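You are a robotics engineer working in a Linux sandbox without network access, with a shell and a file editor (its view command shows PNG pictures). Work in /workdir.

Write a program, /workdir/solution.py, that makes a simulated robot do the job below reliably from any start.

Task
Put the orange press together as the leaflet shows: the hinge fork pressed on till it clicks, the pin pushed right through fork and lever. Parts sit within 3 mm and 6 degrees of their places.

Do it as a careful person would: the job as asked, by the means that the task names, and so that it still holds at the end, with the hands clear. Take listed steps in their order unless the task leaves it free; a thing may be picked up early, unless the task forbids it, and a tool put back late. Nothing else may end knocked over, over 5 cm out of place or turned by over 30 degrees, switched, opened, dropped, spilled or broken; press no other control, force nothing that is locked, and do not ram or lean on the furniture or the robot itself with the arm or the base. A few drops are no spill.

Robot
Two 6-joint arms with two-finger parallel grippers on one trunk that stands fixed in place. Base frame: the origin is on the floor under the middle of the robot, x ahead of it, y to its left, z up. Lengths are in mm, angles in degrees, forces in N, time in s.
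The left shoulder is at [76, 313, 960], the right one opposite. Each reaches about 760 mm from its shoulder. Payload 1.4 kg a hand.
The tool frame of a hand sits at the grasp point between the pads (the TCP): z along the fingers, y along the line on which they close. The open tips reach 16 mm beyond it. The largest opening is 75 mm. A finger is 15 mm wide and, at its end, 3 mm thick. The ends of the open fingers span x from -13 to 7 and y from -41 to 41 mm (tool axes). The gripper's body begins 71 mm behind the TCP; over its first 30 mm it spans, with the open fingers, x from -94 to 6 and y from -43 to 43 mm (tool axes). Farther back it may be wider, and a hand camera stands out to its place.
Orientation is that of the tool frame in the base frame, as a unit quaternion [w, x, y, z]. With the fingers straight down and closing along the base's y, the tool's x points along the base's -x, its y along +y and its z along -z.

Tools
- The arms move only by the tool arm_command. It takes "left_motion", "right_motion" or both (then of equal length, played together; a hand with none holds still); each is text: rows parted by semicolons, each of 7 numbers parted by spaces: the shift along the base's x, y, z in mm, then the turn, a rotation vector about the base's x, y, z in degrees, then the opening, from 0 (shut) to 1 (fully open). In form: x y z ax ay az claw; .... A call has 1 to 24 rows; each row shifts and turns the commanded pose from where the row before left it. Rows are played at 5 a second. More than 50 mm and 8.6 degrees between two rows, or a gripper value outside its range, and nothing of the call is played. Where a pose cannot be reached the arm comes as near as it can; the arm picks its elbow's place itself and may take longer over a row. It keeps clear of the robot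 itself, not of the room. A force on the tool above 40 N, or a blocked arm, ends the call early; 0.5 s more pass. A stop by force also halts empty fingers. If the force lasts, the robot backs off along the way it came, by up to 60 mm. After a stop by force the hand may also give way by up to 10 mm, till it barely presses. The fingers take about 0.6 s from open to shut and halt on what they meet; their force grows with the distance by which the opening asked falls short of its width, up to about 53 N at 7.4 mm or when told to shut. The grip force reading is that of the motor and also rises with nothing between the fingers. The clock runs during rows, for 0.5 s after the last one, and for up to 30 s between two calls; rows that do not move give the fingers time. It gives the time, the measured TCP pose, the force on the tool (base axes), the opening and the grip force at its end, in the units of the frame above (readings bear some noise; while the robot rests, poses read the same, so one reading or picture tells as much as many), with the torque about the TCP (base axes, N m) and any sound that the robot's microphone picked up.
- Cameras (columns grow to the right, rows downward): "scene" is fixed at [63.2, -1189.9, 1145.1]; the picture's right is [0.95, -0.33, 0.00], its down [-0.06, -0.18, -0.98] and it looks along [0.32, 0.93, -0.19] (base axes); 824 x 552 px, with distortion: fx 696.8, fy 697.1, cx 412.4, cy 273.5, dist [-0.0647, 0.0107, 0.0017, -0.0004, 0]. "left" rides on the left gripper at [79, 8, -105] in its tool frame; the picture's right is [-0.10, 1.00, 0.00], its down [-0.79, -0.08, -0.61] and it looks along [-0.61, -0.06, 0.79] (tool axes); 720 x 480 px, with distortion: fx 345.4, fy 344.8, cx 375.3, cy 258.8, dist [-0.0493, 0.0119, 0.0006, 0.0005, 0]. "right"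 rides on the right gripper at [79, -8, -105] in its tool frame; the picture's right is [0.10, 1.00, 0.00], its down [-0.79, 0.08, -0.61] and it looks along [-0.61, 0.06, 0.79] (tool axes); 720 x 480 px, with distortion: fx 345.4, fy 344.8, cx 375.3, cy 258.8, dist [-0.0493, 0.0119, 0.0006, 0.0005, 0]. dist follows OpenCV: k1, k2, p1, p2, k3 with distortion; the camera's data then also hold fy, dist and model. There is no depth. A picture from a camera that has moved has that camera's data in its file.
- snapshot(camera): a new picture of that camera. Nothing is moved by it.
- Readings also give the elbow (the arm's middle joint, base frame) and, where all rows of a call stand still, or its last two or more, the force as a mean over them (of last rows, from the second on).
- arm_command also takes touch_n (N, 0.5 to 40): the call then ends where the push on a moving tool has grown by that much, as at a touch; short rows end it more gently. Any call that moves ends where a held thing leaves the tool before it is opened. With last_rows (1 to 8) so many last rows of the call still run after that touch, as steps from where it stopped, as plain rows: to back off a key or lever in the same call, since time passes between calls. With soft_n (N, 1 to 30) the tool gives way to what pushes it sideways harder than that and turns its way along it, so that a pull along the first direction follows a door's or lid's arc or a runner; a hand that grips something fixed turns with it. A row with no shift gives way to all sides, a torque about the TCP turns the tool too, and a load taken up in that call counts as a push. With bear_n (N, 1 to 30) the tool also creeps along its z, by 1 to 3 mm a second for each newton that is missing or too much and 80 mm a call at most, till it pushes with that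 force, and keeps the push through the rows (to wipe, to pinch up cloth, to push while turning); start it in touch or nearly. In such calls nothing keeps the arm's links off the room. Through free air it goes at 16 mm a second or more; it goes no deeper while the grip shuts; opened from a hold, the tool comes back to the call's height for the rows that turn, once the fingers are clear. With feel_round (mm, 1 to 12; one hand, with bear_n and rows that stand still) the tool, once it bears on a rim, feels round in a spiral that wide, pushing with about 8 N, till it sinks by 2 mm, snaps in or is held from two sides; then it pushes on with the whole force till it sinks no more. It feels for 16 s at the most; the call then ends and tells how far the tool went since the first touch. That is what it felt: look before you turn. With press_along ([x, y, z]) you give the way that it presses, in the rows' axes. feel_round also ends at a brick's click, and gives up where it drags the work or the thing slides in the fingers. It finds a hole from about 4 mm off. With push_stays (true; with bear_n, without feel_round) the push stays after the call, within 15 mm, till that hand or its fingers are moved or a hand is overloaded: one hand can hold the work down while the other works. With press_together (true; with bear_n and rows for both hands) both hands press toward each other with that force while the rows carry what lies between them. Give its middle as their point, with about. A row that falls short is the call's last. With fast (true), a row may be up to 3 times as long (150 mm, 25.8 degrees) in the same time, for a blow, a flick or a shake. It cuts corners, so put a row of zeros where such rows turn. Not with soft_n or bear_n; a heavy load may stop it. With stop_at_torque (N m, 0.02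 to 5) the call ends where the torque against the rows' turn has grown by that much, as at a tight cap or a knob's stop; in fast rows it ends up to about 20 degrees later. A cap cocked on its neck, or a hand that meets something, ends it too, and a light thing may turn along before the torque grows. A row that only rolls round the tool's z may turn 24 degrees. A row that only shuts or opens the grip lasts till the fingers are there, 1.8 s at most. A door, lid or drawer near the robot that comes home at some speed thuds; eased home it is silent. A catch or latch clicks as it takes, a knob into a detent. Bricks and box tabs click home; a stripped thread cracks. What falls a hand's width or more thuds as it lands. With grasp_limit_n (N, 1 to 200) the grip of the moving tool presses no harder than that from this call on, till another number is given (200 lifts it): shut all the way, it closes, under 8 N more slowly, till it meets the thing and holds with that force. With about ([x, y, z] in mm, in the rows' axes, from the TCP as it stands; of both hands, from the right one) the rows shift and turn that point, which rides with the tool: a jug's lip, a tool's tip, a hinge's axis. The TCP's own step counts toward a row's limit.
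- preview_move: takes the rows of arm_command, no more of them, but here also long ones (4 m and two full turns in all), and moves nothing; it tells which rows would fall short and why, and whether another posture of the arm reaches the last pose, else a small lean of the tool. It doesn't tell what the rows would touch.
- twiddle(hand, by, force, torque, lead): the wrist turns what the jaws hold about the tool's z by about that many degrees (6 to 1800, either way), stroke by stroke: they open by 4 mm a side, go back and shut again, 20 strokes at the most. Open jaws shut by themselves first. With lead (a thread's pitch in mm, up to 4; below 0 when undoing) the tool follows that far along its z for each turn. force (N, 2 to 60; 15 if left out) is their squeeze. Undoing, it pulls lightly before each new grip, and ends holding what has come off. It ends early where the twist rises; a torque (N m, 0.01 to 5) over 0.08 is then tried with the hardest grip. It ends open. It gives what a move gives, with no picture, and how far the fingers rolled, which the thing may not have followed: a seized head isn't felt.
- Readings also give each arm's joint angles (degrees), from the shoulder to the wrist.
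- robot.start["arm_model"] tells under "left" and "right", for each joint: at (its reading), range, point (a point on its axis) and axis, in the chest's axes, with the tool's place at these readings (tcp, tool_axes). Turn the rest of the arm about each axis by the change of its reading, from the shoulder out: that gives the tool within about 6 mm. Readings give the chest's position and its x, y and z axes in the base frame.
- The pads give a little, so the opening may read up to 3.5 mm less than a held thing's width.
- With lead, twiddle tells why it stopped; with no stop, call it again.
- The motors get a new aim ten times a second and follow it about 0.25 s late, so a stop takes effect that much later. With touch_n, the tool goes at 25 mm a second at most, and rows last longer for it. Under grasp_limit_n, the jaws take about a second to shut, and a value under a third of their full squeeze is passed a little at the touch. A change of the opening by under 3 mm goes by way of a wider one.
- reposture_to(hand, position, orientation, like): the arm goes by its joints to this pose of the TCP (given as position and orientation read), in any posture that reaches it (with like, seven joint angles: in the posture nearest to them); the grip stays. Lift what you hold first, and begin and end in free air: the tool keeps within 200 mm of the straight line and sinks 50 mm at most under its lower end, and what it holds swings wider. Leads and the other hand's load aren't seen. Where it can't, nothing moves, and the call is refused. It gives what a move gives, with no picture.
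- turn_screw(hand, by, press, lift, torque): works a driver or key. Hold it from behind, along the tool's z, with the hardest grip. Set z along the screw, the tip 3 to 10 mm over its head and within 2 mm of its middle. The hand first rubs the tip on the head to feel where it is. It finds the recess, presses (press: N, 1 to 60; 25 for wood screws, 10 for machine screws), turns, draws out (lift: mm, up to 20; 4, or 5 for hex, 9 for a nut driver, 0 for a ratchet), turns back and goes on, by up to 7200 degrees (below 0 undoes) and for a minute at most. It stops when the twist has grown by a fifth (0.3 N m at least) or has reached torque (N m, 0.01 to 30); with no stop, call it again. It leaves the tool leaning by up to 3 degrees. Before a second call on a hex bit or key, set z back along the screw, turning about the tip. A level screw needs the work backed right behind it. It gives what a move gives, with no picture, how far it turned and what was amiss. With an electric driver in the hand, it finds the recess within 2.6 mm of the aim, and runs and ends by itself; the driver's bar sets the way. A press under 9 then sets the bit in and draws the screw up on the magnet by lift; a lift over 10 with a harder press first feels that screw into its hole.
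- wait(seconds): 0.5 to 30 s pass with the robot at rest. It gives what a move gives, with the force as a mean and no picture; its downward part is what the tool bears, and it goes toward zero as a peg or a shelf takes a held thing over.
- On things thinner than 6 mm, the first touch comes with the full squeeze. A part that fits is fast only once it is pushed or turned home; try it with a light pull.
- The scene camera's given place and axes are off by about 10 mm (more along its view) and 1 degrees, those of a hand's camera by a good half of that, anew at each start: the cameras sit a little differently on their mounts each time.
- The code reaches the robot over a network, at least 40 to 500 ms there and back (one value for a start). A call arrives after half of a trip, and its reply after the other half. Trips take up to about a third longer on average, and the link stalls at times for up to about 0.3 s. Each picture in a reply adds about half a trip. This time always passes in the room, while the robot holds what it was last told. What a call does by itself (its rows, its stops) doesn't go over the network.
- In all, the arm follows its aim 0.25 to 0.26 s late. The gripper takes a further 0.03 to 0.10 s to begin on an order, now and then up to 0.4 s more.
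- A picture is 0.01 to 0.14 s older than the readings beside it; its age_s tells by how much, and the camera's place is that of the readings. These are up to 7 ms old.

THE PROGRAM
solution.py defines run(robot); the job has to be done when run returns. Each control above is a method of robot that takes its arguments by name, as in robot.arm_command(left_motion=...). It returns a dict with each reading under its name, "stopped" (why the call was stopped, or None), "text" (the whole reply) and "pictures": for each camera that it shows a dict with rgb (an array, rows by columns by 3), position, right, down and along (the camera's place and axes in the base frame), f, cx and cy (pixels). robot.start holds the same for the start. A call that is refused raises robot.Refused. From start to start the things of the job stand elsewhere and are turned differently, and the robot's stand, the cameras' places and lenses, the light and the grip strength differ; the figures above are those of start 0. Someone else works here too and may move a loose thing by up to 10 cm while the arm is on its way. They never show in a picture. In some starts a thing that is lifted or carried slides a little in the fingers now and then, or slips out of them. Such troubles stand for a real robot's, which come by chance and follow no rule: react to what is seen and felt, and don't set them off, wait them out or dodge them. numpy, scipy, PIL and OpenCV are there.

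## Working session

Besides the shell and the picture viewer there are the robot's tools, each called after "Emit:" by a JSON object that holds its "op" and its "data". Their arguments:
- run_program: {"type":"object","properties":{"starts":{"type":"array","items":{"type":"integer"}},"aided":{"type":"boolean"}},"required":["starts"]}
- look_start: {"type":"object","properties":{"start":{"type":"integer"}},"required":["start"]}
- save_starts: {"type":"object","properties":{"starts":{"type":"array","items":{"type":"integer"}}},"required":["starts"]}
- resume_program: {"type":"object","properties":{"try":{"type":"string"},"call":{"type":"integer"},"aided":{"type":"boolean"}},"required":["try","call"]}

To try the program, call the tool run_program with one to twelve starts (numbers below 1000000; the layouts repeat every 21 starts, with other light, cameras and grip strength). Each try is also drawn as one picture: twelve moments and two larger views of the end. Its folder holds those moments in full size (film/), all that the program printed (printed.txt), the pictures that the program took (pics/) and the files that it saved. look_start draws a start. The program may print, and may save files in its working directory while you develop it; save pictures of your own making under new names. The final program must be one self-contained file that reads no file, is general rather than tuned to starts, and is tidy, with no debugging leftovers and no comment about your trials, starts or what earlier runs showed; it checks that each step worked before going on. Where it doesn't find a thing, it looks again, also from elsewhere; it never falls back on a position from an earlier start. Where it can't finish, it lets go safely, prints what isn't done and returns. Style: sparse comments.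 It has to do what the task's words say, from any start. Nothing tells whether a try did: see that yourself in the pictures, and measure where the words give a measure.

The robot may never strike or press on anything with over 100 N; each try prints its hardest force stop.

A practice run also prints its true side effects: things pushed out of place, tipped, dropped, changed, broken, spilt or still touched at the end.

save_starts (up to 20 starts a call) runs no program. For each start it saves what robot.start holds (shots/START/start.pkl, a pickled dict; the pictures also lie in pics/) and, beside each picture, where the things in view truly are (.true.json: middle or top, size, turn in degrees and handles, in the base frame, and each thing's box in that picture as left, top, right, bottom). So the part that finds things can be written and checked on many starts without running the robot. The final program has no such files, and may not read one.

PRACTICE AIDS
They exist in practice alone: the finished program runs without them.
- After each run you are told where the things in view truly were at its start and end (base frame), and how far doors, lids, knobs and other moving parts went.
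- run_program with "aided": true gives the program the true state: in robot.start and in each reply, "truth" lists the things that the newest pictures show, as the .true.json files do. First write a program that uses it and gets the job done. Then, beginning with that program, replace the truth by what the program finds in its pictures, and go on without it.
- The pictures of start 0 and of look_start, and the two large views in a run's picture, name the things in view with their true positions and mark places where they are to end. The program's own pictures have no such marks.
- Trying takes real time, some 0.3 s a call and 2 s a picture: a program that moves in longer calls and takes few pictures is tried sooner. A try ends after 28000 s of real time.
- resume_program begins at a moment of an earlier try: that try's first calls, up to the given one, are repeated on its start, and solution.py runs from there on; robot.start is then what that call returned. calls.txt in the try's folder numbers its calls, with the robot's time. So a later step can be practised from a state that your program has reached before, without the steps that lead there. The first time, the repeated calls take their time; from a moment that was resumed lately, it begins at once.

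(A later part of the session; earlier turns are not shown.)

```bash
cd /workdir/dev && cat src/e_arm.py
```

```text
# ---------------------------------------------------------------- arms

class Dropped(Exception):
    pass


class Arm:
    """One arm. 'Read' poses and joints are the motors'; all others are corrected by what the camera has seen."""

    # Joint offsets, sag of four joints per metre of lever, shoulder shift, tool nudge.
    PRIOR = np.r_[np.zeros(6), np.radians([0, 0, 8, 0]), np.zeros(9)]
    SPREAD = np.r_[np.radians([1.2, 1.2, 1.2, 2.5, 2.5, 2.5, 1.5, 1.5, 5, 4]), [1.] * 3, [.8] * 3, np.radians([.3] * 3)]
    SOFTNESS = np.radians([.7, .7, .9, 5.5, 5.7, 8]) / 1000

    def __init__(self, robot, side):
        self.robot, self.side, self.sign = robot, side, 1 if side == 'left' else -1
        start = robot.start
        model = start['arm_model'][side]
        live = [k for k, axis in enumerate(model['axis']) if any(axis)]
        chest = pose(rigid(np.transpose(start['chest axes'])), start['chest position'])
        self.home, self.range = np.radians(model['at'])[live], np.radians(model['range'])[live]
        self.point, self.axis = apply(chest, model['point'])[live], unit(np.array(model['axis'])[live] @ chest[:3, :3].T)
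        self.flange = chest @ pose(rigid(np.transpose(model['tool_axes'])), model['tcp'])
        self.wrist = self.point[4] + self.axis[4] * (self.axis[4] @ (self.point[5] - self.point[4]))
        self.errors, self.bias, self.sightings = self.PRIOR.copy(), np.eye(4), []
        self.load, self.hold, self.pinch, self.weight = None, None, 0., 0.
        self.parked, self.heard, self.lag = False, '', np.zeros(6)
        self.note(start)
        self.command, self.opening = self.read.copy(), 75.
        picture = start['pictures'][side]
        self.mount = self.drawn_mount = inv(self.read) @ camera_pose(picture)
        fingers = picture['rgb'][-50:].reshape(-1, 3).astype(float)
        white = np.median(fingers[fingers.sum(1) < np.percentile(fingers.sum(1), 70)], 0)
        self.white = (white + 1) / (white[0] + 1)

    def chain(self, q):
        """Tool poses, joint points and joint axes for rows of joint angles."""
        q = np.atleast_2d(q)
        R, t, points, axes = np.tile(np.eye(3), (len(q), 1, 1)), np.zeros((len(q), 3)), [], []
        for p, a, angle in zip(self.point, self.axis, (q - self.home).T):
            points.append(R @ p + t)
            axes.append(R @ a)
            K, angle = skew(a), angle[:, None, None]
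            R = R @ (np.eye(3) + np.sin(angle) * K + (1 - np.cos(angle)) * (K @ K))
            t = points[-1] - R @ p
        T = np.tile(np.eye(4), (len(q), 1, 1))
        T[:, :3, :3], T[:, :3, 3] = R, t
        return T @ self.flange, np.stack(points, 1), np.stack(axes, 1)

    def solve(self, T):
        """Joint angles, elbow up, for tool poses; the elbow is stretched where they are too far."""
        T = np.reshape(T, (-1, 4, 4))
        P, A, n = self.point, self.axis, self.axis[1]
        x0, z0 = self.flange[:3, 0], self.flange[:3, 2]
        wrist = T[:, :3, :3] @ apply(inv(self.flange), self.wrist) + T[:, :3, 3]
        swing = angle_about(A[0], self.wrist - P[0], wrist - P[0])
        wrist, x, z = [turned(v, A[0], -swing) for v in (wrist - P[0], T[:, :3, 0], T[:, :3, 2])]
        pitch = angle_about(n, z0, z)
        span = wrist + P[0] - turned(self.wrist - P[3], n, pitch) - P[1]
        upper, fore = P[2] - P[1], P[3] - P[2]
        bend = (dot(span, span) - upper @ upper - fore @ fore) / (2 * norm(upper) * norm(fore))
        elbow = np.arccos(np.clip(bend, -1, 1)) - angle_about(n, upper, fore)
        shoulder = angle_about(n, upper + turned(fore, n, elbow), span)
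        x, z = turned(x, n, -pitch), turned(z, n, -pitch)
        yaw = angle_about(A[4], z0, z)
        roll = angle_about(A[5], x0, turned(x, A[4], -yaw))
        q = self.home + np.c_[swing, shoulder, elbow, pitch - shoulder - elbow, yaw, roll]
        middle = self.range.mean(1)
        return (q - middle + np.pi) % (2 * np.pi) - np.pi + middle

    def slack(self, q):
        """Degrees left to the nearest joint limit or to a stretched elbow."""
        low, high = np.degrees(q - self.range[:, 0]), np.degrees(self.range[:, 1] - q)
        return np.minimum(low - [0, 0, 24, 0, 12, 0], high - [0, 0, 12, 0, 12, 0]).min(-1)

    def offsets(self, q, errors):
        T, points, axes = self.chain(q)
        hand = T[:, :3, :3] @ [-44, 0, -120] + T[:, :3, 3]
        lever = dot(axes, cross(hand[:, None] - points, -Z)) / 1000
        return errors[:6] + lever * np.r_[0, errors[6:10], 0]

    def tools(self, q, errors=None):
        """Where the tool is at these read joint angles."""
        e = self.errors if errors is None else errors
        return shift(e[10:13]) @ self.chain(q + self.offsets(q, e))[0] @ nudge(np.eye(4), e[13:]) @ self.bias

    def joints(self, T):
        """The read joint angles that bring the tool to these poses."""
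        e = self.errors
        q = self.solve(shift(-e[10:13]) @ T @ inv(nudge(np.eye(4), e[13:]) @ self.bias))
        return q - self.offsets(q - e[:6], e)

    @property
    def q(self):
        return self.solve(self.read)[0]

    @property
    def tool(self):
        return self.tools(self.q)[0]

    def give(self, q, point, force):
        """How far the joints yield to a force on a point of the tool."""
        T, points, axes = self.chain(q)
        lever = (T[:, :3, :3] @ point + T[:, :3, 3])[:, None] - points
        return (self.SOFTNESS * dot(axes, cross(lever, np.reshape(force, (-1, 1, 3))))).reshape(np.shape(q))

    def droop(self, q):
        return 0 * q if self.load is None else self.give(q, apply(self.hold, self.load.shape.middle), -self.weight * Z)

    @property
    def asked(self):
        q = self.solve(self.command)[0]
        return q + self.droop(q)

    @property
    def aimed(self):
        return self.tools(self.asked)[0]

    def note(self, reply):
        quaternion = np.roll(reply[self.side + '_orientation'], -1)
        self.read = pose(Rotation.from_quat(quaternion).as_matrix(), reply[self.side + '_position'])
        self.width, self.force = reply[self.side + '_gripper_width'], np.array(reply[self.side + '_wrist_force'])
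        self.reply = reply
        if self.load is not None:
            self.load.T = self.tool @ self.hold

    def commands(self, Q):
        low, high = self.range.T
        return self.chain(np.clip(Q - self.droop(Q), low + np.radians([.3, .3, 17, .3, .3, .3]), high - np.radians(.3)))[0]

    def play(self, Q, rest=1, **options):
        """Asks for these read joint angles, a row each. Returns why the arm stopped early, if it did."""
        poses = [self.command]
        for T in self.commands(Q) if len(Q) else []:
            last, d = poses[-1], gap(poses[-1], T)
            n = int(max(norm(d[:3]) / 48, np.degrees(norm(d[3:])) / 8.4)) + 1
            poses += [nudge(last, d * (k + 1) / n) for k in range(n)]
        poses += poses[-1:] * rest
        rows = [gap(A, B) * np.r_[1, 1, 1, np.degrees([1, 1, 1])] for A, B in zip(poses, poses[1:])]
        for k in range(0, len(rows), 24):
            text = ';'.join(' '.join('%.3f' % v for v in (*row, self.opening / 75)) for row in rows[k:k + 24])
            self.note(self.robot.arm_command(**{self.side + '_motion': text}, **options))
            stopped = self.reply['stopped'] or 'out of reach' in self.reply['text'] and 'out of reach'
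            self.command, self.heard = poses[min(k + 24, len(rows))], self.heard + str(self.reply.get('heard', ''))
            if self.load is not None and (self.width < .3 * self.pinch or 'left the tool' in str(stopped)):
                self.load = None
                self.anchor()
                raise Dropped
            if stopped:
                log('stopped', self.side, stopped, self.reply['text'].partition('out of reach')[2][:130])  # dev
                self.anchor()
                return stopped

    def anchor(self):
        """Sets the command anew to where the arm is, since a stop leaves it unknown."""
        self.command, T = self.read.copy(), self.commands(self.q[None])[0]
        with suppress(self.robot.Refused):
            self.note(self.robot.reposture_to(
                hand=self.side, position=T[:3, 3].tolist(), like=list(self.reply[self.side + '_joint angles']),
                orientation=np.roll(Rotation.from_matrix(T[:3, :3]).as_quat(), 1).tolist()))
            self.command = T
        log('anchor', self.command is T, apart(self.read, T))  # dev

    def steer(self, T, step=12., rest=1, **options):
        """Commands a straight line to the tool pose T, or as far along it as the arm reaches."""
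        start = self.aimed
        n = int(max(apart(start, T)[0] / step, apart(start, T)[1] / 4)) + 1
        Q = self.joints(np.array([nudge(start, gap(start, T) * (k + 1) / n) for k in range(n)]))
        Q = Q[np.minimum.accumulate(self.slack(Q)) > min(-4, self.slack(self.asked) - 1)]
        return self.play(Q, max(rest, not len(Q)), **options)

    def settle(self, T, within=1., tries=3, way=None, point=np.zeros(3), weights=np.eye(3)):
        """Brings a point of the tool to its place in T by the readings, and returns the weighted miss. With a way,
        each try ends in a run-up along it, so that the joints' friction does not bend a move that goes on that way."""
        def miss():
            return norm(weights @ (apply(T, point) - apply(self.tool, point))) + .2 * apart(self.tool, T)[1]

        goal = self.joints(T)[0]
        back = np.zeros((1, 6)) if way is None else np.outer([1, 1, .5, 0], self.joints(shifted(T, -12 * way))[0] - goal)
        if self.slack(goal) < -4:
            return np.inf
        if apart(self.aimed, T)[0] > 7 or apart(self.tool, T)[0] > 5:
            self.steer(T) if way is None else self.play(goal + back)
        for k in range(tries):
            error = goal - self.q
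            if miss() < within * (1 + .06 * k) or np.abs(error).max() > .1:
                break
            self.play(self.asked + error * max(.9 - .15 * k, .35) + back)
        self.lag = np.clip(self.asked - self.q, -.04, .04)
        return miss()

    def press(self, poses, point, forces, step=5.):
        """Goes through tool poses, commanding each so far beyond that a point of the tool presses with its force."""
        Q = self.joints(poses)
        Q += self.lag + self.give(Q, point, forces)
        n = int(apart(self.aimed, self.tools(Q[:1])[0])[0] / step) + 1
        return self.play(np.r_[np.linspace(self.asked, Q[0], n + 1)[1:-1], Q])

    def grip(self, opening, rows=2, **options):
        self.opening = float(np.clip(opening, 0, 75))
        return self.play([], rows, **options)

    def look(self):
        picture = self.robot.snapshot(camera=self.side)['pictures'][self.side]
        self.read = camera_pose(picture) @ inv(self.drawn_mount)
        view = View(picture, self.tool @ self.mount, self.white, Body(self.fingers, inv(self.mount)))
        view.arm, view.q, self.view = self, self.q, view
        if self.load is not None:
            self.load.T = self.tool @ self.hold
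        return view

    def imagine(self, T, width=None):
        """The view that the camera would have from the pose T."""
        return View(self.view.picture, T, hand=Body(hand_shape(self.side, round(width or self.width)), inv(self.mount)))

    @property
    def fingers(self):
        return hand_shape(self.side, round(self.width))

    def trust(self, view):
        """Takes the camera pose that a fit gave the view as the truth near this posture."""
        self.bias = self.bias @ inv(self.tools(view.q)[0]) @ view.T @ inv(self.mount)

    def find_mount(self, views):
        """Places the camera on the hand by the outlines of the fingers."""
        hands = [Body(v.hand.shape, np.eye(4), rims_only=True) for v in views]
        for v in views:
            v.T, v.hand = self.drawn_mount, None
        d = np.arange(-16.5, 17, 1.5)
        shifts = np.stack(np.meshgrid(d, d, d), -1).reshape(-1, 3)
        outlines = [Outline(v, hand, step=8) for v, hand in zip(views, hands)]
        score = sum(o.rate(o.view.project(o.P - shifts[:, None])) for o in outlines)
        for v in views:
            v.T = shift(shifts[score.argmax()]) @ v.T
        ties = [Tie(views[0], 6, .5, T=self.drawn_mount)] + [Tie(v, .02, .01, views[0]) for v in views[1:]]
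        fit(list(zip(views, hands)), ties)
        self.mount = views[0].T
        for v, hand in zip(views, hands):
            v.T, v.hand = self.tools(v.q)[0] @ self.mount, Body(hand.shape, inv(self.mount))

    def spheres(self, q, width, load=np.zeros((0, 3))):
        """Centres and radii that fill the hand, its load and the forearm, for rows of joint angles."""
        T, (_, _, elbow, pitch, yaw, _) = self.tools(q), self.chain(q + self.errors[:6])[1].transpose(1, 0, 2)
        local, radii = hand_spheres(self.side, round(width))
        limb = [elbow + (pitch - elbow) * t for t in np.linspace(0, 1, 7)] + [(pitch + yaw) / 2, yaw]
        hand = np.r_[load, local] @ T[:, :3, :3].transpose(0, 2, 1) + T[:, None, :3, 3]
        return np.concatenate([hand, np.stack(limb, 1)], 1), np.r_[np.zeros(len(load)), radii, [40] * 6, 46, 44, 52]

    def skin(self, q):
        """Points on a shell round the whole arm, which the other arm may touch but not enter."""
        centres, radii = self.spheres(q[None], self.width)
        _, shoulder, elbow = self.chain(q)[1][0, :3]
        centres, radii = np.r_[centres[0], np.linspace(shoulder, elbow, 7)], np.r_[radii, [45] * 7]
        ball = unit(np.random.default_rng(0).normal(size=(60, 3)))
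        few = (radii > 0) | (np.arange(len(radii)) % 8 == 0)
        return np.r_[centres, (centres[few, None] + ball * (radii[few, None, None] + 12)).reshape(-1, 3)]


def camera_pose(picture):
    return pose(rigid(np.c_[picture['right'], picture['down'], picture['along']]), picture['position'])


def sighting(view, outlines, base):
    """What a fitted view says about its camera: joint angles, pose in the base's frame, and a weight matrix."""
    J = np.vstack([o.slopes()[1] * np.sqrt(o.weight)[:, None] for o in outlines])
    spread = inv(J.T @ J / 2 + 1e-4 * np.eye(6)) + np.diag(np.r_[[.7] * 3, np.radians([.2] * 3)] ** 2)
    return view.q, inv(base.T) @ view.T, np.linalg.cholesky(inv(spread)).T


def calibrate(arms, base):
    """Finds the arms' errors and the place of the base from their sightings of it."""
    arms = [arm for arm in arms if arm.sightings]
    data = [[np.array(column) for column in zip(*arm.sightings)] for arm in arms]

    def unpack(x):
        return nudge(base.T, np.r_[x[:2], 0, 0, 0, x[2] / 100]), Arm.PRIOR + Arm.SPREAD * x[3:].reshape(len(arms), -1)

    def residuals(x):
        T, errors = unpack(x)
        out = [x[3:]]
        for arm, e, (q, seen, W) in zip(arms, errors, data):
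            A, B = T @ seen, arm.tools(q, e) @ arm.mount
            miss = dot(W, np.c_[B[:, :3, 3] - A[:, :3, 3], logr(B[:, :3, :3] @ A[:, :3, :3].transpose(0, 2, 1))][:, None])
            out.append((miss / (1 + dot(miss, miss)[:, None] / 40) ** .25).ravel())
        return np.concatenate(out)

    for arm in arms:
        arm.bias = np.eye(4)
    x = np.concatenate([np.zeros(3)] + [(arm.errors - Arm.PRIOR) / Arm.SPREAD for arm in arms])
    base.T, errors = unpack(least_squares(residuals, x, max_nfev=10, ftol=1e-3).x)
    for arm, e in zip(arms, errors):
        arm.errors = e
```

```bash
cd /workdir/dev && cat ed.py && cat p1.py | head -20 && cat src/c_kit.py
```

```text
def _p(f): return '/workdir/dev/src/'+f+('' if f.endswith('.py') else '.py')
def sub(f,a,b,n=1):
    s=open(_p(f)).read(); assert s.count(a)==n,(f,a,s.count(a)); open(_p(f),'w').write(s.replace(a,b))
def cut(f,a,b,new):
    """Replaces from a up to (not including) b; b None = the end."""
    s=open(_p(f)).read(); assert s.count(a)==1,(f,a,s.count(a)); i=s.index(a); j=len(s) if b is None else s.index(b,i+1)
    open(_p(f),'w').write(s[:i]+new+s[j:])
from ed import *
sub('f_plan', """        T = np.array(poses)[:, None] @ G
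        lowest = dot(T[:, :, None, 2], tips).min(2)
        good = (T[..., 2, 2] < -.25) & (lowest > TABLE - 1.5) & ~(barred & at_goal)
""", """        T = np.array(poses)[:, None] @ G
        ground = np.array([[min(apply(P, part.shape.V)[:, 2].min(), TABLE)] for P in poses])
        good = (T[..., 2, 2] < -.25) & (dot(T[:, :, None, 2], tips).min(2) > ground - 1.5) & ~(barred & at_goal)
""")
sub('c_kit', "moved(prism(rect(-129, -8, -8, 8), -1.4, 14.4, ORANGE, .3), BAR),", "moved(loft([level(rect(-14.4, 1.4, -8, 8), x) for x in np.linspace(-129, -8, 5)], ORANGE, .3), lengthwise),")
sub('c_kit', "BLACK, 2.4), BAR @ pose(rot(Y, 90))),", "BLACK, 2.4), lengthwise),")
sub('c_kit', "(13.7, 46.2), (13.7, 48)]\n", "(13.7, 46.2), (13.7, 48)]\n    lengthwise = BAR @ pose(rot(Y, 90))\n")
sub('c_kit', "stride=45", "stride=22")
sub('c_kit', "        self.colour, self.size", "        self.stop = unit(push - way * (push @ way))\n        self.colour, self.size")
sub('d_vision', "def register(view,", '''def roam(body, views, others, mm, degrees, seed=0):
    """Moves a body to the pose near its own that the views bear out best, by random trials that narrow down."""
    rng = np.random.default_rng(seed)
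    for scale in (1, .5, .25):
        outlines = [Outline(v, body, others, step=5, most=70) for v in views]
        middle = apply(body.T, body.shape.middle)
        d = scale * rng.normal(size=(2500, 6)) * np.repeat([mm, np.radians(degrees)], 3) * rng.uniform(0, 1, (2500, 1)) ** .3


# ---------------------------------------------------------------- the kit and the hand
# Every part's frame has the axes of the finished press: x from ring to column, z up.

ALONG_Y = pose(np.array([[1., 0, 0], [0, 0, -1], [0, 1, 0]]))
RING_X = -79.4
EYE_Z = 44
HOLE_Z = 41.2
FORK_Z = 127


def base_shape():
    plate = rounded(np.array([[-155., -65], [29.9, -49.9], [29.9, 49.9], [-155, 65]]), (29.6, 20, 20, 29.6))
    column = [level(square(side), z) for side, z in ((17.9, 15), (17.9, 142.9), (14.7, 145))]
    return Shape(prism(plate, 3.2, 15, ORANGE, 2.2), loft(column, STEEL, .3))


@lru_cache(maxsize=None)
def leaflet_shape():
    return Shape(moved(prism(rect(-210, 210, 0, 2), 0, 306, GREY), pose(rot(X, -30))))


def sleeve_shape():
    return Shape(prism(rounded(square(26.6), [3.1] * 4, 4), 0, 74, BLACK, .3, rounded(square(18.9), [.2] * 4, 4)))


def ring_shape():
    return Shape(prism(square(29.4), 0, 34.5, ORANGE, .7, square(18.1)),
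                 prism(circle(47.5, 48, RING_X), .6, 10.4, ORANGE, .1, circle(39.6, 48, RING_X)),
                 prism(rect(RING_X + 41.5, -14, -10.8, 10.8), .6, 10.4, ORANGE))


def funnel_shape():
    profile = [(9, 0), (9, 4.4), (38.7, 22.2), (38.7, 34.3), (46.8, 34.3), (46.8, 62.1), (44.2, 62.1), (44.2, 37.3),
               (36.4, 37.3), (36.4, 22.5), (6.2, 5), (6.2, 0)]
    return Shape(lathe(profile, STEEL, 48, hollow=True))


def strainer_shape():
    cone = [(19.5, 19.1), (19.4, 28), (16.3, 37), (9.2, 45.5), (.5, 50.5)]
    return Shape(prism(circle(43, 48), 0, 19.1, STEEL, .3), lathe(cone, STEEL, 20))


def fork_shape():
    a = np.radians(np.arange(0, 181, 15))
    cheek = np.r_[np.c_[14.9 * np.cos(a), HOLE_Z + 14.9 * np.sin(a)], [[-14.9, 24], [0, 24], [14.9, 24]]]
    hole = np.roll(circle(4.2, 16, 0, HOLE_Z), 2, 0)
    return Shape(prism(square(29.3), 0, 24.9, ORANGE, 1), prism(rect(16.8, 20.8, -14.9, 14.9), 12.6, 44.2, ORANGE, 1),
                 *[moved(prism(cheek, y, y + 6.25, ORANGE, .3, hole), ALONG_Y) for y in (8.75, -15)])


BAR = shift(0, 0, EYE_Z) @ pose(rot(Y, 2.6))


def lever_shape():
    dome = [(35.6, 0), (34.8, 13), (29.9, 26), (24.6, 36.2), (13.7, 46.2), (13.7, 48)]
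    lengthwise = BAR @ pose(rot(Y, 90))
    return Shape(moved(prism(circle(16.5, 24, 0, EYE_Z), -7.9, 7.9, ORANGE, .3, circle(4.3, 24, 0, EYE_Z)), ALONG_Y),
                 moved(loft([level(rect(-14.4, 1.4, -8, 8), x) for x in np.linspace(-129, -8, 5)], ORANGE, .3), lengthwise),
                 moved(prism(circle(11.7, 24, -5.9), -196.8, -127.7, BLACK, 2.4), lengthwise),
                 lathe(dome, ORANGE, 32, -79.1))


def pin_shape():
    lay = pose(rot(X, -90))
    return Shape(moved(prism(circle(10.4, 6), -22, 0, GOLD, .3), lay),
                 moved(lathe([(3.85, 0), (3.85, 34.8), (2.9, 35.8)], STEEL, 20), lay))


def blade(z, outer):
    z, outer = [16, -10.7, -25] + z, [3, 7.6, 13.5] + outer
    back, inner = [-5.5, -28.5, -42.4, -75, -92], [0, .6, 2, 3.2, 6.4]
    return loft([level(rect(b, 7.1, i, o), h) for h, b, i, o in zip(z, back, inner, outer)], BLACK, .5)


@lru_cache(maxsize=None)
def hand_shape(side, width):
    """The fingers at an opening, in the tool frame. The two hands mirror each other."""
    mirror, out = np.diag([1., -1, 1, 1]), shift(0, width / 2, 0)
    pieces = [moved(blade([-49, -63.3], [23.5, 23.6]), out), moved(blade([-53.2, -61.4], [25.3, 25.2]), mirror @ out),
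              moved(prism(rect(-35, 6.2, -35.1, 24.3), -69.3, -62.3, BLACK, .5), out),
              prism(rect(-94, 3, -43, 43), -100, -72, OTHER), prism(rect(-40, -10, -43, 43), -72, -66, OTHER),
              lathe([(30, -190), (30, -100)], OTHER, 10, -44)]
    return Shape(*[moved(p, mirror) if side == 'right' else p for p in pieces])


@lru_cache(maxsize=None)
def hand_spheres(side, width):
    skin = hand_shape(side, width).cloud(7)
    skin = skin[skin[:, 2] > -70]
    skin = skin[(skin[:, 2] > -15) | (np.arange(len(skin)) % 3 == 0)]
    y = 8 if side == 'left' else -8
    balls = [(x, y, -87, 21) for x in (-78, -44, -10) for y in (-28, 0, 28)]
    balls += [(-44, 0, z, 40) for z in (-112, -135, -160)] + [(x, y, -112, 12) for x in (10, 30, 50)] + [(85, y, -112, 26)]
    balls = np.array(balls, float)
    return np.r_[skin, balls[:, :3]], np.r_[np.zeros(len(skin)), balls[:, 3]]


class Grasp:
    """The tool frame T in a part's frame. Only a firm grasp may put the part in its seat."""

    def __init__(self, T, width, spare, cost, firm):
        self.T, self.width, self.open, self.cost, self.firm = T, width, min(width + spare, 75), cost, firm


def pinches(point, closing, width, past, most=180, step=10, toward=-Z, floor=None, spare=24, cost=0., firm=True):
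    """Grasps that close on a point, at leans of up to most. The tips go past it by so much, or down to a floor."""
    grasps = []
    for lean in np.radians(np.arange(-most, min(most + 1, 180), step)):
        approach = turned(toward, closing, lean)
        if floor is not None:
            past = (point[2] - floor - 6.3 * abs(np.sin(lean))) / np.cos(lean)
        for c in (closing, -closing):
            R = np.c_[cross(c, approach), c, approach]
            grasps.append(Grasp(pose(R, point - R @ [1, 0, 16 - past]), width, spare, cost, firm))
    return grasps


def copies(grasps, poses):
    return [Grasp(T @ g.T, g.width, g.open - g.width, g.cost, g.firm) for T in poses for g in grasps]


def spins(axis, step, span=360):
    return [pose(rot(axis, a)) for a in range(0, span, step)]


def resting(shape, up):
    """The pose of a shape on a plane at height 0, with its direction up pointing up."""
    up = unit(np.array(up, float))
    R = rotv(unit(cross(up, Z) + 1e-6 * X) * np.arccos(up[2]))
    return pose(R, (0, 0, -(shape.V @ up).min()))


class Part:
    """A part comes to its seat along way, over the length travel, mouth first. It looks the same in the poses alike.
    blob is the colour, size and place of the patch by which it is spotted; ups are the ways it lies if it falls.
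    It is a close fit in the directions tight, is free to turn about spin, and is pushed home with push at most.
    It goes in by steps no longer than stride."""

    def __init__(self, shape, weight, seat, travel, blob, grasps, ups, alike=(np.eye(4),), mouth=(0, 0, 0),
                 way=-Z, tight=(X, Y), spin=0 * X, push=-10 * Z, stride=22):
        self.shape, self.weight, self.seat, self.travel = shape, weight, shift(seat), travel
        self.way, self.tight, self.spin, self.push, self.stride = way, np.array(tight), spin, push, stride
        self.stop = unit(push - way * (push @ way))
        self.colour, self.size, self.anchor = blob[0], blob[1], np.array(blob[2], float)
        self.holds, self.alike, self.round, self.mouth = grasps, alike, len(alike) > 12, np.array(mouth, float)
        self.rests = [resting(shape, up) for up in [Z, *ups]]

    @cached_property
    def grasps(self):
        tree = cKDTree(self.shape.cloud(3))
        spheres = [hand_spheres('left', round(g.open)) for g in self.holds]
        return [g for g, (centres, radii) in zip(self.holds, spheres)
                if (tree.query(apply(g.T, centres - 4 * Z), distance_upper_bound=45)[0] - radii).min() > 2.5]

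    def turns(self, rest):
        """How many headings look the same when it lies as rest."""
        return sum((rest @ S)[2, :3] @ rest[2, :3] > .999 for S in self.alike)

    def twin(self, T, like):
        """The change of the part's frame that brings the pose T nearest to like and leaves its looks."""
        M = inv(T) @ like
        if self.round:
            return pose(rot(Z, heading(M)))
        return min(self.alike, key=lambda S: apart(S, M)[1])


BASE = Part(base_shape(), 0, (0, 0, 0), 0, (ORANGE, 130, (-62, 0, 15)), [], [])
BASE.rests = [np.eye(4)]


def make_kit():
    at = lambda *p: np.array(p, float)
    ends = [np.eye(4), pose(rot(X, 180), 74 * Z)]
    tube = pinches(at(0, 0, 64), Y, 26.5, 9, 120, cost=.4) + pinches(at(0, 0, 52), Y, 26.5, 9, 80)
    collar = pinches(at(0, 0, 18), Y, 30, 11) + pinches(at(0, 0, 26), X, 30, 9, 60, spare=20, cost=.5)
    band = (pinches(at(-43.5, 0, 5.3), X, 8, 2.5, step=30, cost=2, firm=False)
            + pinches(at(-43.5, 0, 5.5), Z, 9.6, 8, 60, 30, X, cost=3, firm=False))
    far = [g for g in pinches(at(-43.5, 0, 5.3), X, 8, 0, 50, 5, floor=.5, cost=2.5, firm=False) if g.T[2, 2] > -.8]
    band, far = [copies(g, [pose(rot(Z, a), RING_X * X) for a in range(-120, 121, step)]) for g, step in ((band, 30), (far, 15))]
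    rim = pinches(at(45.4, 0, 54), X, 3, 10, 70, spare=22)
    spout = pinches(at(0, 0, 2), X, 18, 2, 60, 30, Z, cost=3, firm=False)
    cone = pinches(at(0, 0, 27), X, 38, 0, 50, floor=20, spare=18)
    edge = pinches(at(33, 0, 9.5), Z, 19, 6, 60, 30, -X, spare=20, cost=2, firm=False)
    cheeks = (pinches(at(0, 0, 29), Y, 30, 12) + pinches(at(0, 0, 15), Y, 30, 10, cost=.8)
              + pinches(at(3, 0, 21), X, 35.5, 10, cost=.8))
    bar = [g for x in (-60, -85, -110) for g in pinches(at(x, 0, 6.5), Y, 16, 8, 60, cost=abs(x + 85) / 50)]
    handle = copies(pinches(at(-142, 0, 0), Y, 23, 9, 45, 15, cost=2), spins(X, 15))
    head = pinches(at(0, -13.5, 0), X, 20.5, 0, 50, floor=-8.5)
    shaft = pinches(at(0, 16, 0), X, 7.7, 0, 50, floor=-8.5, cost=3, firm=False)
    flats = pinches(at(0, -11, 0), Z, 18, 8, 180, 20, X, cost=2)
    return {
        'sleeve': Part(sleeve_shape(), 0.3, (0, 0, 16), 129, (BLACK, 30, (0, 0, 40)),
                       copies(copies(tube, spins(Z, 90, 180)), ends), [X], [S @ E for E in ends for S in spins(Z, 90)]),
        'ring': Part(ring_shape(), 0.8, (0, 0, 89.7), 55.3, (ORANGE, 32, (0, 0, 20)), collar + band + far,
                     [(.21, 0, -.98), (-.36, .93, 0), (-.36, -.93, 0)]),
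        'funnel': Part(funnel_shape(), 0.9, (RING_X, 0, 66.1), 35, (GREY, 85, (0, 0, 50)),
                       copies(rim, spins(Z, 20)) + copies(spout, spins(Z, 30, 180)), [(.6, 0, .8), X, -Z], spins(Z, 20),
                       mouth=(0, 0, 22)),
        'strainer': Part(strainer_shape(), 0.6, (RING_X, 0, 103.2), 25, (GREY, 85, (0, 0, 20)),
                         copies(cone, spins(Z, 20, 180)) + copies(edge, spins(Z, 20)), [(.59, 0, -.81), X], spins(Z, 20)),
        'fork': Part(fork_shape(), 0.4, (0, 0, FORK_Z), 145 - FORK_Z, (ORANGE, 34, (0, 0, 25)), cheeks,
                     [Y, -Y, X, -X, (-.58, 0, -.81), (-.9, 0, .43)], push=-20 * Z),
        'lever': Part(lever_shape(), 2, (0, 0, FORK_Z + HOLE_Z - EYE_Z), 31.4, (ORANGE, 65, (-79, 0, 25)),
                      copies(bar, [BAR]) + copies(handle, [BAR @ shift(0, 0, 5.9)]),
                      [(-.02, .85, -.53), (-.02, -.85, -.53), (-.06, 0, -1)], mouth=(0, 0, EYE_Z - 12),
                      tight=[Y], push=6 * X - 2 * Z),
        'pin': Part(pin_shape(), 0.2, (0, -15, FORK_Z + HOLE_Z), 36, (GOLD, 22, (0, -11, 0)),
                    copies(head + shaft, spins(Y, 60)) + copies(flats, spins(Y, 60, 180)), [Y], spins(Y, 60), (0, 36, 0),
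                    way=Y, tight=(X, Z), spin=Y, push=7 * Y, stride=9),
    }
```

```bash
cd /workdir/dev && cat src/f_plan.py src/g_find.py; cat wrap.py
```

```text
# ---------------------------------------------------------------- planning

TABLE = 740.
WAYS = (0., .8, 3.)


class Space:
    """How far an arm and its load keep from obstacle points, the table and the robot's stand."""

    def __init__(self, arm, points, load=np.zeros((0, 3)), floor=TABLE):
        self.arm, self.tree, self.load, self.floor = arm, cKDTree(points), load, floor

    def clearance(self, q, width):
        """For each row of joint angles, up to 40 mm."""
        centres, radii = self.arm.spheres(q, width, self.load)
        x, y, z = np.moveaxis(centres, -1, 0)
        stand = np.hypot(np.maximum(x - 162, 0), np.maximum(z - 855, 0))
        shoulder = np.hypot(np.maximum(np.hypot(x - 60, np.abs(y) - 300) - 65, 0), np.maximum(z - 1010, 0))
        room = np.minimum.reduce([stand, shoulder, z - self.floor + 1])
        for pick, bound in ((radii == 0, 43), (radii > 0, 95)):
            room[:, pick] = np.minimum(room[:, pick], self.tree.query(centres[:, pick], eps=.1, distance_upper_bound=bound)[0] - 2.5)
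        return np.minimum((room - radii).min(1), 40)

    def escape(self, q, width, margin):
        """Joint angles along a short straight way from a tight place into free air."""
        T, here = self.arm.tools(q[None])[0], self.clearance(q[None], width)[0]
        best, inward = (here, q[None]), unit((self.arm.point[0] - T[:3, 3]) * [1, 1, 0])
        for way in (Z, Z - T[:3, 2], -T[:3, 2], Z + inward, Z + T[:3, 0], inward, T[:3, 0]) if here < margin else ():
            Q = self.arm.joints(np.array([shifted(T, unit(way) * d) for d in np.arange(0, 130, 9.)]))
            Q = Q[np.minimum.accumulate(self.arm.slack(Q)) > min(1, self.arm.slack(q) - 1)]
            if len(Q):
                room = self.clearance(Q, width)
                room = np.minimum(room, margin) * (np.minimum.accumulate(room) > min(here - 1.5, 5)) - .05 * np.arange(len(Q))
                best = max(best, (room.max(), Q[:room.argmax() + 1]), key=lambda b: b[0])
        return best[1]

    def path(self, start, end, width, margin=24):
        """Joint angles along a clear way between two postures, or None."""
        def trace(*corners):
            return np.vstack([np.linspace(a, b, int(np.abs(b - a).max() / .04) + 2)[1:] for a, b in zip(corners, corners[1:])])

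        def clear(Q):
            return all(self.clearance(Q[k::6], width).min() >= need for k in (2, 5, 0, 3, 1, 4) if k < len(Q))

        if self.arm.slack(end) < -4:
            return None
        need = min(*self.clearance(np.array([start, end]), width), margin) - 2
        if np.abs(end - start).max() < .25 and clear(trace(start, end)):
            return trace(start, end)
        out, back = self.escape(start, width, margin), self.escape(end, width, margin)[::-1]
        start, end = out[-1], back[0]
        need = max(min(*self.clearance(np.array([start, end]), width), margin) - 4, 4)
        rng, n = np.random.default_rng(0), 300
        detour = rng.uniform(0, 1, (n, 1)) * rng.normal([0, -.45, .15, .15, 0, 0], [.15, .3, .35, .35, .15, .1], (n, 6))
        detour[0] = 0
        vias = start + np.sort(rng.choice([0, .1, .3, .5, .7, .9, 1], (n, 2)))[..., None] * (end - start) + detour[:, None]
        vias = vias[self.arm.slack(vias).min(1) > min(2, *self.arm.slack(np.array([start, end]))) - .1]
        corners = np.concatenate([np.tile(start, (len(vias), 1, 1)), vias, np.tile(end, (len(vias), 1, 1))], 1)
        for k in np.argsort(norm(np.diff(corners, axis=1) * [1.5, 1.5, 1.5, 1, 1, .5], axis=2).sum(1)):
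            if self.clearance(vias[k], width).min() > need and clear(trace(*corners[k])):
                return np.vstack([out, out[-1:], trace(*corners[k]), back[:1], back])


def backed(T, way, distance):
    """Tool poses drawn back: upward, and the more against the fingers the greater way is."""
    T = np.array(T)
    T[..., :3, 3] += distance * unit(Z - way * T[..., :3, 2])
    return T


def strain(arm, *poses):
    """A cost for each tool pose that grows toward the arm's limits; its followers in poses count too."""
    slack = np.min([arm.slack(arm.joints(T)) for T in poses], 0)
    return np.where(slack > 3, np.maximum(20 - slack, 0) / 8, np.inf)


def viewpoints(arm, target, near, far, n=700, seed=0):
    """Postures that put the target in the half of the picture above the fingers; with their camera poses."""
    rng = np.random.default_rng(seed)
    to = np.asarray(target) - arm.point[0]
    heading = np.degrees(np.arctan2(to[1], to[0]))
    angles = np.c_[heading + rng.uniform(-100, 100, n), -rng.uniform(-25, 60, n), rng.uniform(-70, 70, n)]
    R = Rotation.from_euler('ZYZ', angles, degrees=True).as_matrix() @ aim(0)
    ray = R @ arm.mount[:3, :3] @ unit(np.c_[rng.uniform(-.35, .35, n), rng.uniform(-.34, -.26, n), np.ones(n)])[..., None]
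    T = np.tile(np.eye(4), (n, 1, 1))
    T[:, :3, :3], T[:, :3, 3] = R, target - rng.uniform(near, far, (n, 1)) * ray[..., 0] - R @ arm.mount[:3, 3]
    q = arm.joints(T)
    good = arm.slack(q) > 6
    return q[good], T[good] @ arm.mount


class Leg:
    """One carry: which arm takes which grasp, and where to."""

    def __init__(self, arm, grasp, origin, way_in, target, way_out, final):
        self.arm, self.grasp, self.final = arm, grasp, final
        self.origin, self.way_in, self.target, self.way_out = origin, way_in, target, way_out


def blindness(arm, part, grasp, T, others=(), back=0):
    """A cost for how little the hand's camera sees of a part that lies at T when the hand is at, or over, its grasp."""
    view = arm.imagine(shifted(T @ grasp.T, back * Z) @ arm.mount, grasp.open)
    depth = apply(inv(view.T) @ T, Outline(view, Body(part.shape, T), others, step=6, most=100).P)[:, 2]
    return 12 if len(depth) < 12 or depth.min() < 55 else max(45 - len(depth), 0) / 8


def plan_leg(arms, part, now, goals, axis, spots, obstacles, others, handicap):
    """The first carry on the cheapest way of a part from its pose now to a goal.
    spots yields lists of poses on the table, which are drawn on while there is no good way without them."""
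    G = np.array([g.T for g in part.grasps])
    tips = np.array([[(x, y * (g.open / 2 + 3), 16, 1) for x in (-5.5, 7.1) for y in (-1, 1)] for g in part.grasps])
    barred = np.array([not g.firm for g in part.grasps])
    tree, skin = cKDTree(obstacles), part.shape.cloud(3)
    spaces = [Space(arm, obstacles) for arm in arms]
    stations, ways = [now] + goals, {}

    def costs(poses, at_goal):
        T = np.array(poses)[:, None] @ G
        ground = np.array([[min(apply(P, part.shape.V)[:, 2].min(), TABLE)] for P in poses])
        good = (T[..., 2, 2] < -.25) & (dot(T[:, :, None, 2], tips).min(2) > ground - 1.5) & ~(barred & at_goal)
        T, rows = T[good], np.full((len(arms), *good.shape), np.inf, np.float32)
        more = [shifted(T, -axis * (part.travel + 10))] if at_goal else []
        for row, arm in zip(rows, arms) if len(T) else ():
            row[good] = strain(arm, T, backed(T, .8, 50), *more) + 2 * (1 + T[:, 2, 2]) + np.maximum(T[:, 2, 2] + .6, 0) * 6
        return np.hstack(rows)

    def check(station, column):
        """The best way to come or go at a station, and what its tightness costs."""
        arm, space, grasp = arms[column // len(G)], spaces[column // len(G)], part.grasps[column % len(G)]
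        T, at_goal = stations[station] @ grasp.T, 0 < station <= len(goals)
        own = Space(arm, apply(stations[station], skin))
        if station > len(goals) and tree.query(apply(stations[station], part.shape.cloud(12)))[0].min() < 25:
            C[station] = np.inf
            return 0, np.inf
        room = [40]
        if at_goal:
            q = arm.joints(np.array([shifted(T, -axis * d) for d in np.linspace(3, part.travel + 10, 6)]))
            room.append(space.clearance(q, grasp.width).min())
        options = []
        for way in WAYS:
            q = arm.joints(np.array([backed(T, way, d) for d in (5, 14, 25, 40, 55)]))
            if arm.slack(q).min() > 2:
                width = grasp.width + 10 if station else grasp.open
                least = min(*room, space.clearance(q, width).min(), own.clearance(q, grasp.open).min() + 2)
                options.append((max(8 - least, 0) / 3 + way / 10 if least > 1.5 else np.inf, way))
        cost, way = min(options, default=(np.inf, 0))
        if cost < np.inf and not at_goal:
            cost += sum(blindness(arm, part, grasp, stations[station], others, back) * k for back, k in ((0, 1), (55, .4)))
        return way, cost

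    own_cost = np.concatenate([np.array([g.cost for g in part.grasps]) + handicap(arm) for arm in arms]).astype(np.float32)
    C = np.vstack([costs([now], False), costs(goals, True)])
    first, stop, bearable = 1 + len(goals), 5, 7
    for _ in range(1500):
        route, best = cheapest_route(C, own_cost, first, stop)
        more = next(spots, None) if best > bearable and C[0].min() < np.inf else None
        if more is not None:
            for k in range(0, len(more), 60):
                poses = np.array(more[k:k + 60])
                C = np.vstack([C, costs(poses, False) + norm(poses[:, :3, 3] - now[:3, 3], axis=1)[:, None].astype(np.float32) / 400])
            stations, bearable = stations + more, 40
            continue
        if best == np.inf:
            return None
        fresh = [cell for cell in route if cell not in ways]
        if not fresh:
            (_, column), (station, _) = route[:2]
            leg = Leg(arms[column // len(G)], part.grasps[column % len(G)], now, ways[route[0]], stations[station], ways[route[1]], station < first)
            leg.cost, leg.hops = best, len(route) // 2  # dev
            return leg
        for cell in fresh:
            ways[cell], extra = check(*cell)
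            C[cell] += extra
        for cell in ways:
            C[cell] -= .02


def cheapest_route(C, own_cost, first, stop):
    """C holds the cost of each hold (column) at the start (row 0), at goals and, from row first on, at spots."""
    onward, tables = C[1:first].min(0) + own_cost, [(C[1:first].argmin(0) + 1, None)]
    totals = [C[0] + onward]
    for _ in range(2 if len(C) > first else 0):
        leave = C[first:] + onward
        through = C[first:] + leave.min(1)[:, None]
        onward = through.min(0) + own_cost + stop
        tables.append((through.argmin(0) + first, leave.argmin(1)))
        totals.append(C[0] + onward)
    hops, column = np.unravel_index(np.argmin(totals), np.shape(totals))
    route, station = [], 0
    for target, next_column in tables[hops::-1]:
        route += [(station, column), (target[column], column)]
        station = target[column]
        column = column if next_column is None else next_column[station - first]
    return route, np.min(totals)


# ---------------------------------------------------------------- finding things on the table

CELL = 5.
GRID = np.stack(np.meshgrid(np.arange(150, 900, CELL), np.arange(-560, 560, CELL), indexing='ij'), -1)


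def table_layers(views, images, others, height, margin=2):
    """Images of each view laid out on the table's grid and averaged, and how many views show each cell."""
    total, count = 0, 0
    for view in views:
        C = apply(inv(view.T), np.dstack([GRID, np.full(GRID.shape[:2], TABLE + height)]))
        uv = view.pixel(C)
        shown = ((C[..., 2] > 40) * view.inside(uv) * (1 - share(view.cover(others, margin), uv)))
        total, count = total + np.array([share(image, uv) * shown for image in images(view)]), count + shown
    return total / (count + .01), count


def seeds(part, rest, views, others, centre, radius, count):
    """Places where the views agree on a patch of the part's colour and size with wood round it."""
    def blur(layer, mm):
        return cv2.GaussianBlur(layer * weight, (0, 0), mm / CELL) / (cv2.GaussianBlur(weight, (0, 0), mm / CELL) + .15)

    height = apply(rest, part.anchor)[2]
    (colour, wood), seen = table_layers(views, lambda v: (v.masks[part.colour - 1], v.wood), others, height)
    weight = seen / (seen + .25 * len(views) ** .5)
    score = (blur(colour, part.size / 3.5) - blur(colour, part.size)) * ramp(blur(wood, part.size + 15), .1, .45)
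    score *= norm(GRID - centre[:2], axis=2) < radius
    found = []
    while len(found) < count and score.max() > .06:
        found.append(GRID.reshape(-1, 2)[score.argmax()])
        score *= norm(GRID - found[-1], axis=2) > max(part.size * .7, 22)
    return [np.r_[p, TABLE + height] for p in found]


def steady(body, slop=1.):
    """Ties a loose body to lying on the table as body.rest has it or, without a rest, to where it is."""
    if body.rest is None:
        return Tie(body, 8 * slop, 8 * slop)
    flat = pose(rot(Z, heading(body.T @ inv(body.rest))) @ body.rest[:3, :3], (*body.T[:2, 3], TABLE + body.rest[2, 3]))
    degrees = slop * (.7 if np.abs(body.rest[2, :3]).max() > .999 or body.shape.radius < 35 else 3)
    middle = shift(body.shape.middle)
    return Tie(body, (25, 25, 1.5 * slop), (degrees, degrees, 25), T=flat @ middle, at=middle)


def clarity(view, point, radius, others, by_size=True):
    """How large and how freely a ball round the point shows in a view."""
    ball = unit(np.random.default_rng(0).normal(size=(40, 3))) * radius * [.7, .7, .3] + point
    C = apply(inv(view.T), ball)
    free = (C[:, 2] > 40) & view.inside(view.pixel(C)) & (cast(view, view.occluders(others), C / C[:, 2:])[0] > C[:, 2])
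    return free.mean() ** 3 * (300 / norm(point - view.T[:3, 3])) ** by_size


def hunt(part, rest, seed, view, others, slop=1.):
    """Fits of the part, lying as rest, near a seed point in one view: (support, body), the best first."""
    def placed(yaw, at):
        return Body(part.shape, pose(rot(Z, yaw), at) @ shift(-apply(rest, part.anchor)) @ rest, rest)

    def trial(yaw, at, reach):
        outline = Outline(view, placed(yaw, at), others, step=4, most=90)
        pixels, score = slide([outline], reach) if len(outline.P) > 10 else (0, 0)
        return score * len(outline.P) ** .3, yaw, view.onto(view.project(at) + pixels, at[2])[0]

    span = 360 / part.turns(rest)
    reach = 16 if slop < 2 and rest is part.rests[0] else 26
    step = span / np.ceil(span / min(900 / part.shape.radius, 15)) if span > 20 else span
    trials = sorted((trial(yaw, seed, reach) for yaw in np.arange(0, span - 1, step)), key=lambda t: -t[0])
    fits, tried = [], []
    for _, yaw, at in trials:
        if len(fits) < 3 and all(abs((yaw - other + span / 2) % span - span / 2) > 1.5 * step for other in tried):
            tried.append(yaw)
            _, yaw, at = max((trial(yaw + d * step, at, 8) for d in (np.arange(-2, 3) / 4 if span > 20 else [0])), key=lambda t: t[0])
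            body = placed(yaw, at)
            reaches = (12, 8, 6, 4, 3, 2, 2) if slop > 2 else (7, 4, 3, 2, 2)
            fits.append((support(fit([(view, body)], [steady(body, slop)], others, reaches)[0]), body))
    return sorted(fits, key=lambda t: -t[0])


def find(part, views, others, centre=np.zeros(3), radius=2000, rests=None, slop=1., enough=.62):
    """The best fit of a part on the table in these views: its support and its body."""
    best, rests = (0, None), rests or part.rests
    places = [seeds(part, rest, views, others, centre, radius, 5 if len(rests) == 1 else 3) for rest in rests]
    for rank in range(5):
        for rest, seed in [(rest, found[rank]) for rest, found in zip(rests, places) if rank < len(found)]:
            clear = np.array([clarity(v, seed, part.shape.radius, others) for v in views])
            ranked = [views[k] for k in np.argsort(-clear)[:3] if clear[k] > .25 * clear.max()]
            for score, body in hunt(part, rest, seed, ranked[0], others, slop)[:2] if ranked else []:
                if len(ranked) > 1 and score > .25:
                    score = joint_fit(body, ranked, others)
                best = max(best, (score, body), key=lambda t: t[0])
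        if best[0] > enough:
            break
    return best


def joint_fit(body, views, others):
    """Fits a body on the table to several views, whose cameras may give a little. Returns the support."""
    poses = [v.T for v in views]
    ties = [steady(body)] + [Tie(v, 1., .25) for v in views]
    outlines, _ = fit([(v, body) for v in views], ties, others, (7, 4, 3, 2, 2))
    score = support(outlines)
    for v, T in zip(views, poses):
        v.T = T
    return score
import os, functools
STOP_AFTER = None
RESUME = None
PIC_DIR = None
COUNT = {'calls': 0, 'pics': 0, 'marks': 0}
def _view_state(v):
    d = {k: x for k, x in v.__dict__.items() if k not in ('rgb', 'image', 'classes', 'masks', 'ridges', 'light', 'wood')}
    d['picture'] = {**d['picture'], 'rgb': np.zeros((v.size[1], v.size[0], 0), np.uint8)}
    return d
def _view_getattr(v, k):
    if k != 'rgb': raise AttributeError(k)
    d, n = v.__dict__['source']
    d = d or PIC_DIR
    files = sorted((f for f in glob.glob(d + '/pics/*.png') if not os.path.basename(f).startswith('000')), key=lambda f: int(os.path.basename(f).split('_')[0]))
    v.rgb = cv2.imread(files[n])[..., ::-1].copy()
    return v.rgb
View.__getstate__ = _view_state
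View.__getattr__ = _view_getattr
_look = Arm.look
def _look2(self):
    v = _look(self); v.source = (None, COUNT['pics']); COUNT['pics'] += 1
    return v
Arm.look = _look2
class Tap:
    def __init__(s, robot): s._r = robot; s.start = robot.start; s.Refused = robot.Refused; s.t = 0
    def __getattr__(s, k):
        if k.startswith('__'): raise AttributeError(k)
        def call(**kw):
            r = getattr(s._r, k)(**kw); COUNT['calls'] += 1
            s.t = r.get('time_s', s.t)
            CALLS.append((k, kw, {a: b for a, b in r.items() if a != 'pictures'}))
            return r
        return call
    def __reduce__(s): return (type(None), ())
CALLS = []
FITS = []
class _P(pickle.Pickler):
    def persistent_id(s, o):
        if isinstance(o, Tap): return 'robot'
        if isinstance(o, type) and o.__module__ == Arm.__module__: return 'class:' + o.__name__
        if isinstance(o, dict) and 'pictures' in o and o['pictures']: return 'reply'
class _U(pickle.Unpickler):
    robot = None
    def persistent_load(s, k):
        return s.robot if k == 'robot' else {} if k == 'reply' else globals()[k[6:]]
def mark(tag, obj):
    os.makedirs('marks', exist_ok=True)
    with open('marks/%03d_%s_c%d.pkl' % (COUNT['marks'], tag, COUNT['calls']), 'wb') as f: _P(f).dump(obj)
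    COUNT['marks'] += 1
def unmark(fn, robot=None):
    global PIC_DIR
    PIC_DIR = os.path.dirname(os.path.dirname(fn))
    u = _U(open(fn, 'rb')); u.robot = robot
    return u.load()
def log(*a):
    with open('log.txt', 'a') as f: print('[%d %.0fs]' % (COUNT['calls'], next((c[2]['time_s'] for c in CALLS[::-1] if 'time_s' in c[2]), 0)), *a, file=f)
def finish():
    pickle.dump(CALLS, open('calls.pkl', 'wb')); pickle.dump(FITS, open('fits.pkl', 'wb'))
DEG = np.array([1, 1, 1, 57.3, 57.3, 57.3])
LIVE = False
np.set_printoptions(precision=1, suppress=True, linewidth=200, legacy='1.25')
def shot(tag, outlines, focus=None):
    if not LIVE: return
    os.makedirs('shots', exist_ok=True)
    names = {id(p.shape): n for n, p in JOB.kit.items()}
    FITS.append((COUNT['calls'], tag, [dict(name=names.get(id(o.body.shape), 'base'), T=o.body.T, rest=o.body.rest, cam=o.view.T, source=o.view.source[1], white=o.view.white,
        picture={**o.view.picture, 'rgb': None}, support=o.support(), **{k: getattr(o, k) for k in 'edge t rim P out inner outer blur'.split()}) for o in outlines]))
    ims = []
    for v in {id(o.view): o.view for o in outlines}.values():
        mine = [o for o in outlines if o.view is v]
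        ims.append(draw(v, mine, size=400, pad=20 if focus is None else 45, text='%d %s' % (COUNT['calls'], tag), focus=focus))
    cv2.imwrite('shots/%03d_%s.jpg' % (COUNT['calls'], tag), np.hstack(ims))
_mark, _log = mark, log
def mark(tag, obj):
    if LIVE: _mark(tag, obj)
def log(*a):
    _log(*a) if LIVE else print(*a)
def dev_run(robot):
    global LIVE, JOB
    LIVE = True
    cv2.setNumThreads(1)
    robot = Tap(robot); t = time.process_time()
    if RESUME:
        def off(f):
            j = unmark(f)
            return sum(norm(a.read[:3, 3] - robot.start[a.side + '_position']) for a in j.arms) + norm(j.arms[0].drawn_mount[:3, 3] * 0)
        f = min([RESUME] if isinstance(RESUME, str) else RESUME, key=off)
        print('resume', f, off(f))
        job = unmark(f, robot)
        COUNT['calls'] = int(f.split('_c')[-1][:-4])
        COUNT['pics'] = len(robot.start.get('pictures') or ())
        job.kit = make_kit()
        for n, b in job.parts.items(): b.shape = job.kit[n].shape; b.rest = getattr(b, 'rest', job.kit[n].rests[0])
        job.base.shape = BASE.shape
        job.failures = []
        for a in job.arms: a.__dict__.setdefault('weight', 0); a.__dict__.setdefault('adrift', False)
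    else:
        job = Job(robot)
    JOB = job
    try:
        job.work()
        print('done')
    except Stuck as e:
        print('STUCK', e)
    finally:
        mark('end', job); finish(); job.leave(); finish(); print('cpu %.0f' % (time.process_time() - t), 'missing', job.missing())
run = dev_run
```

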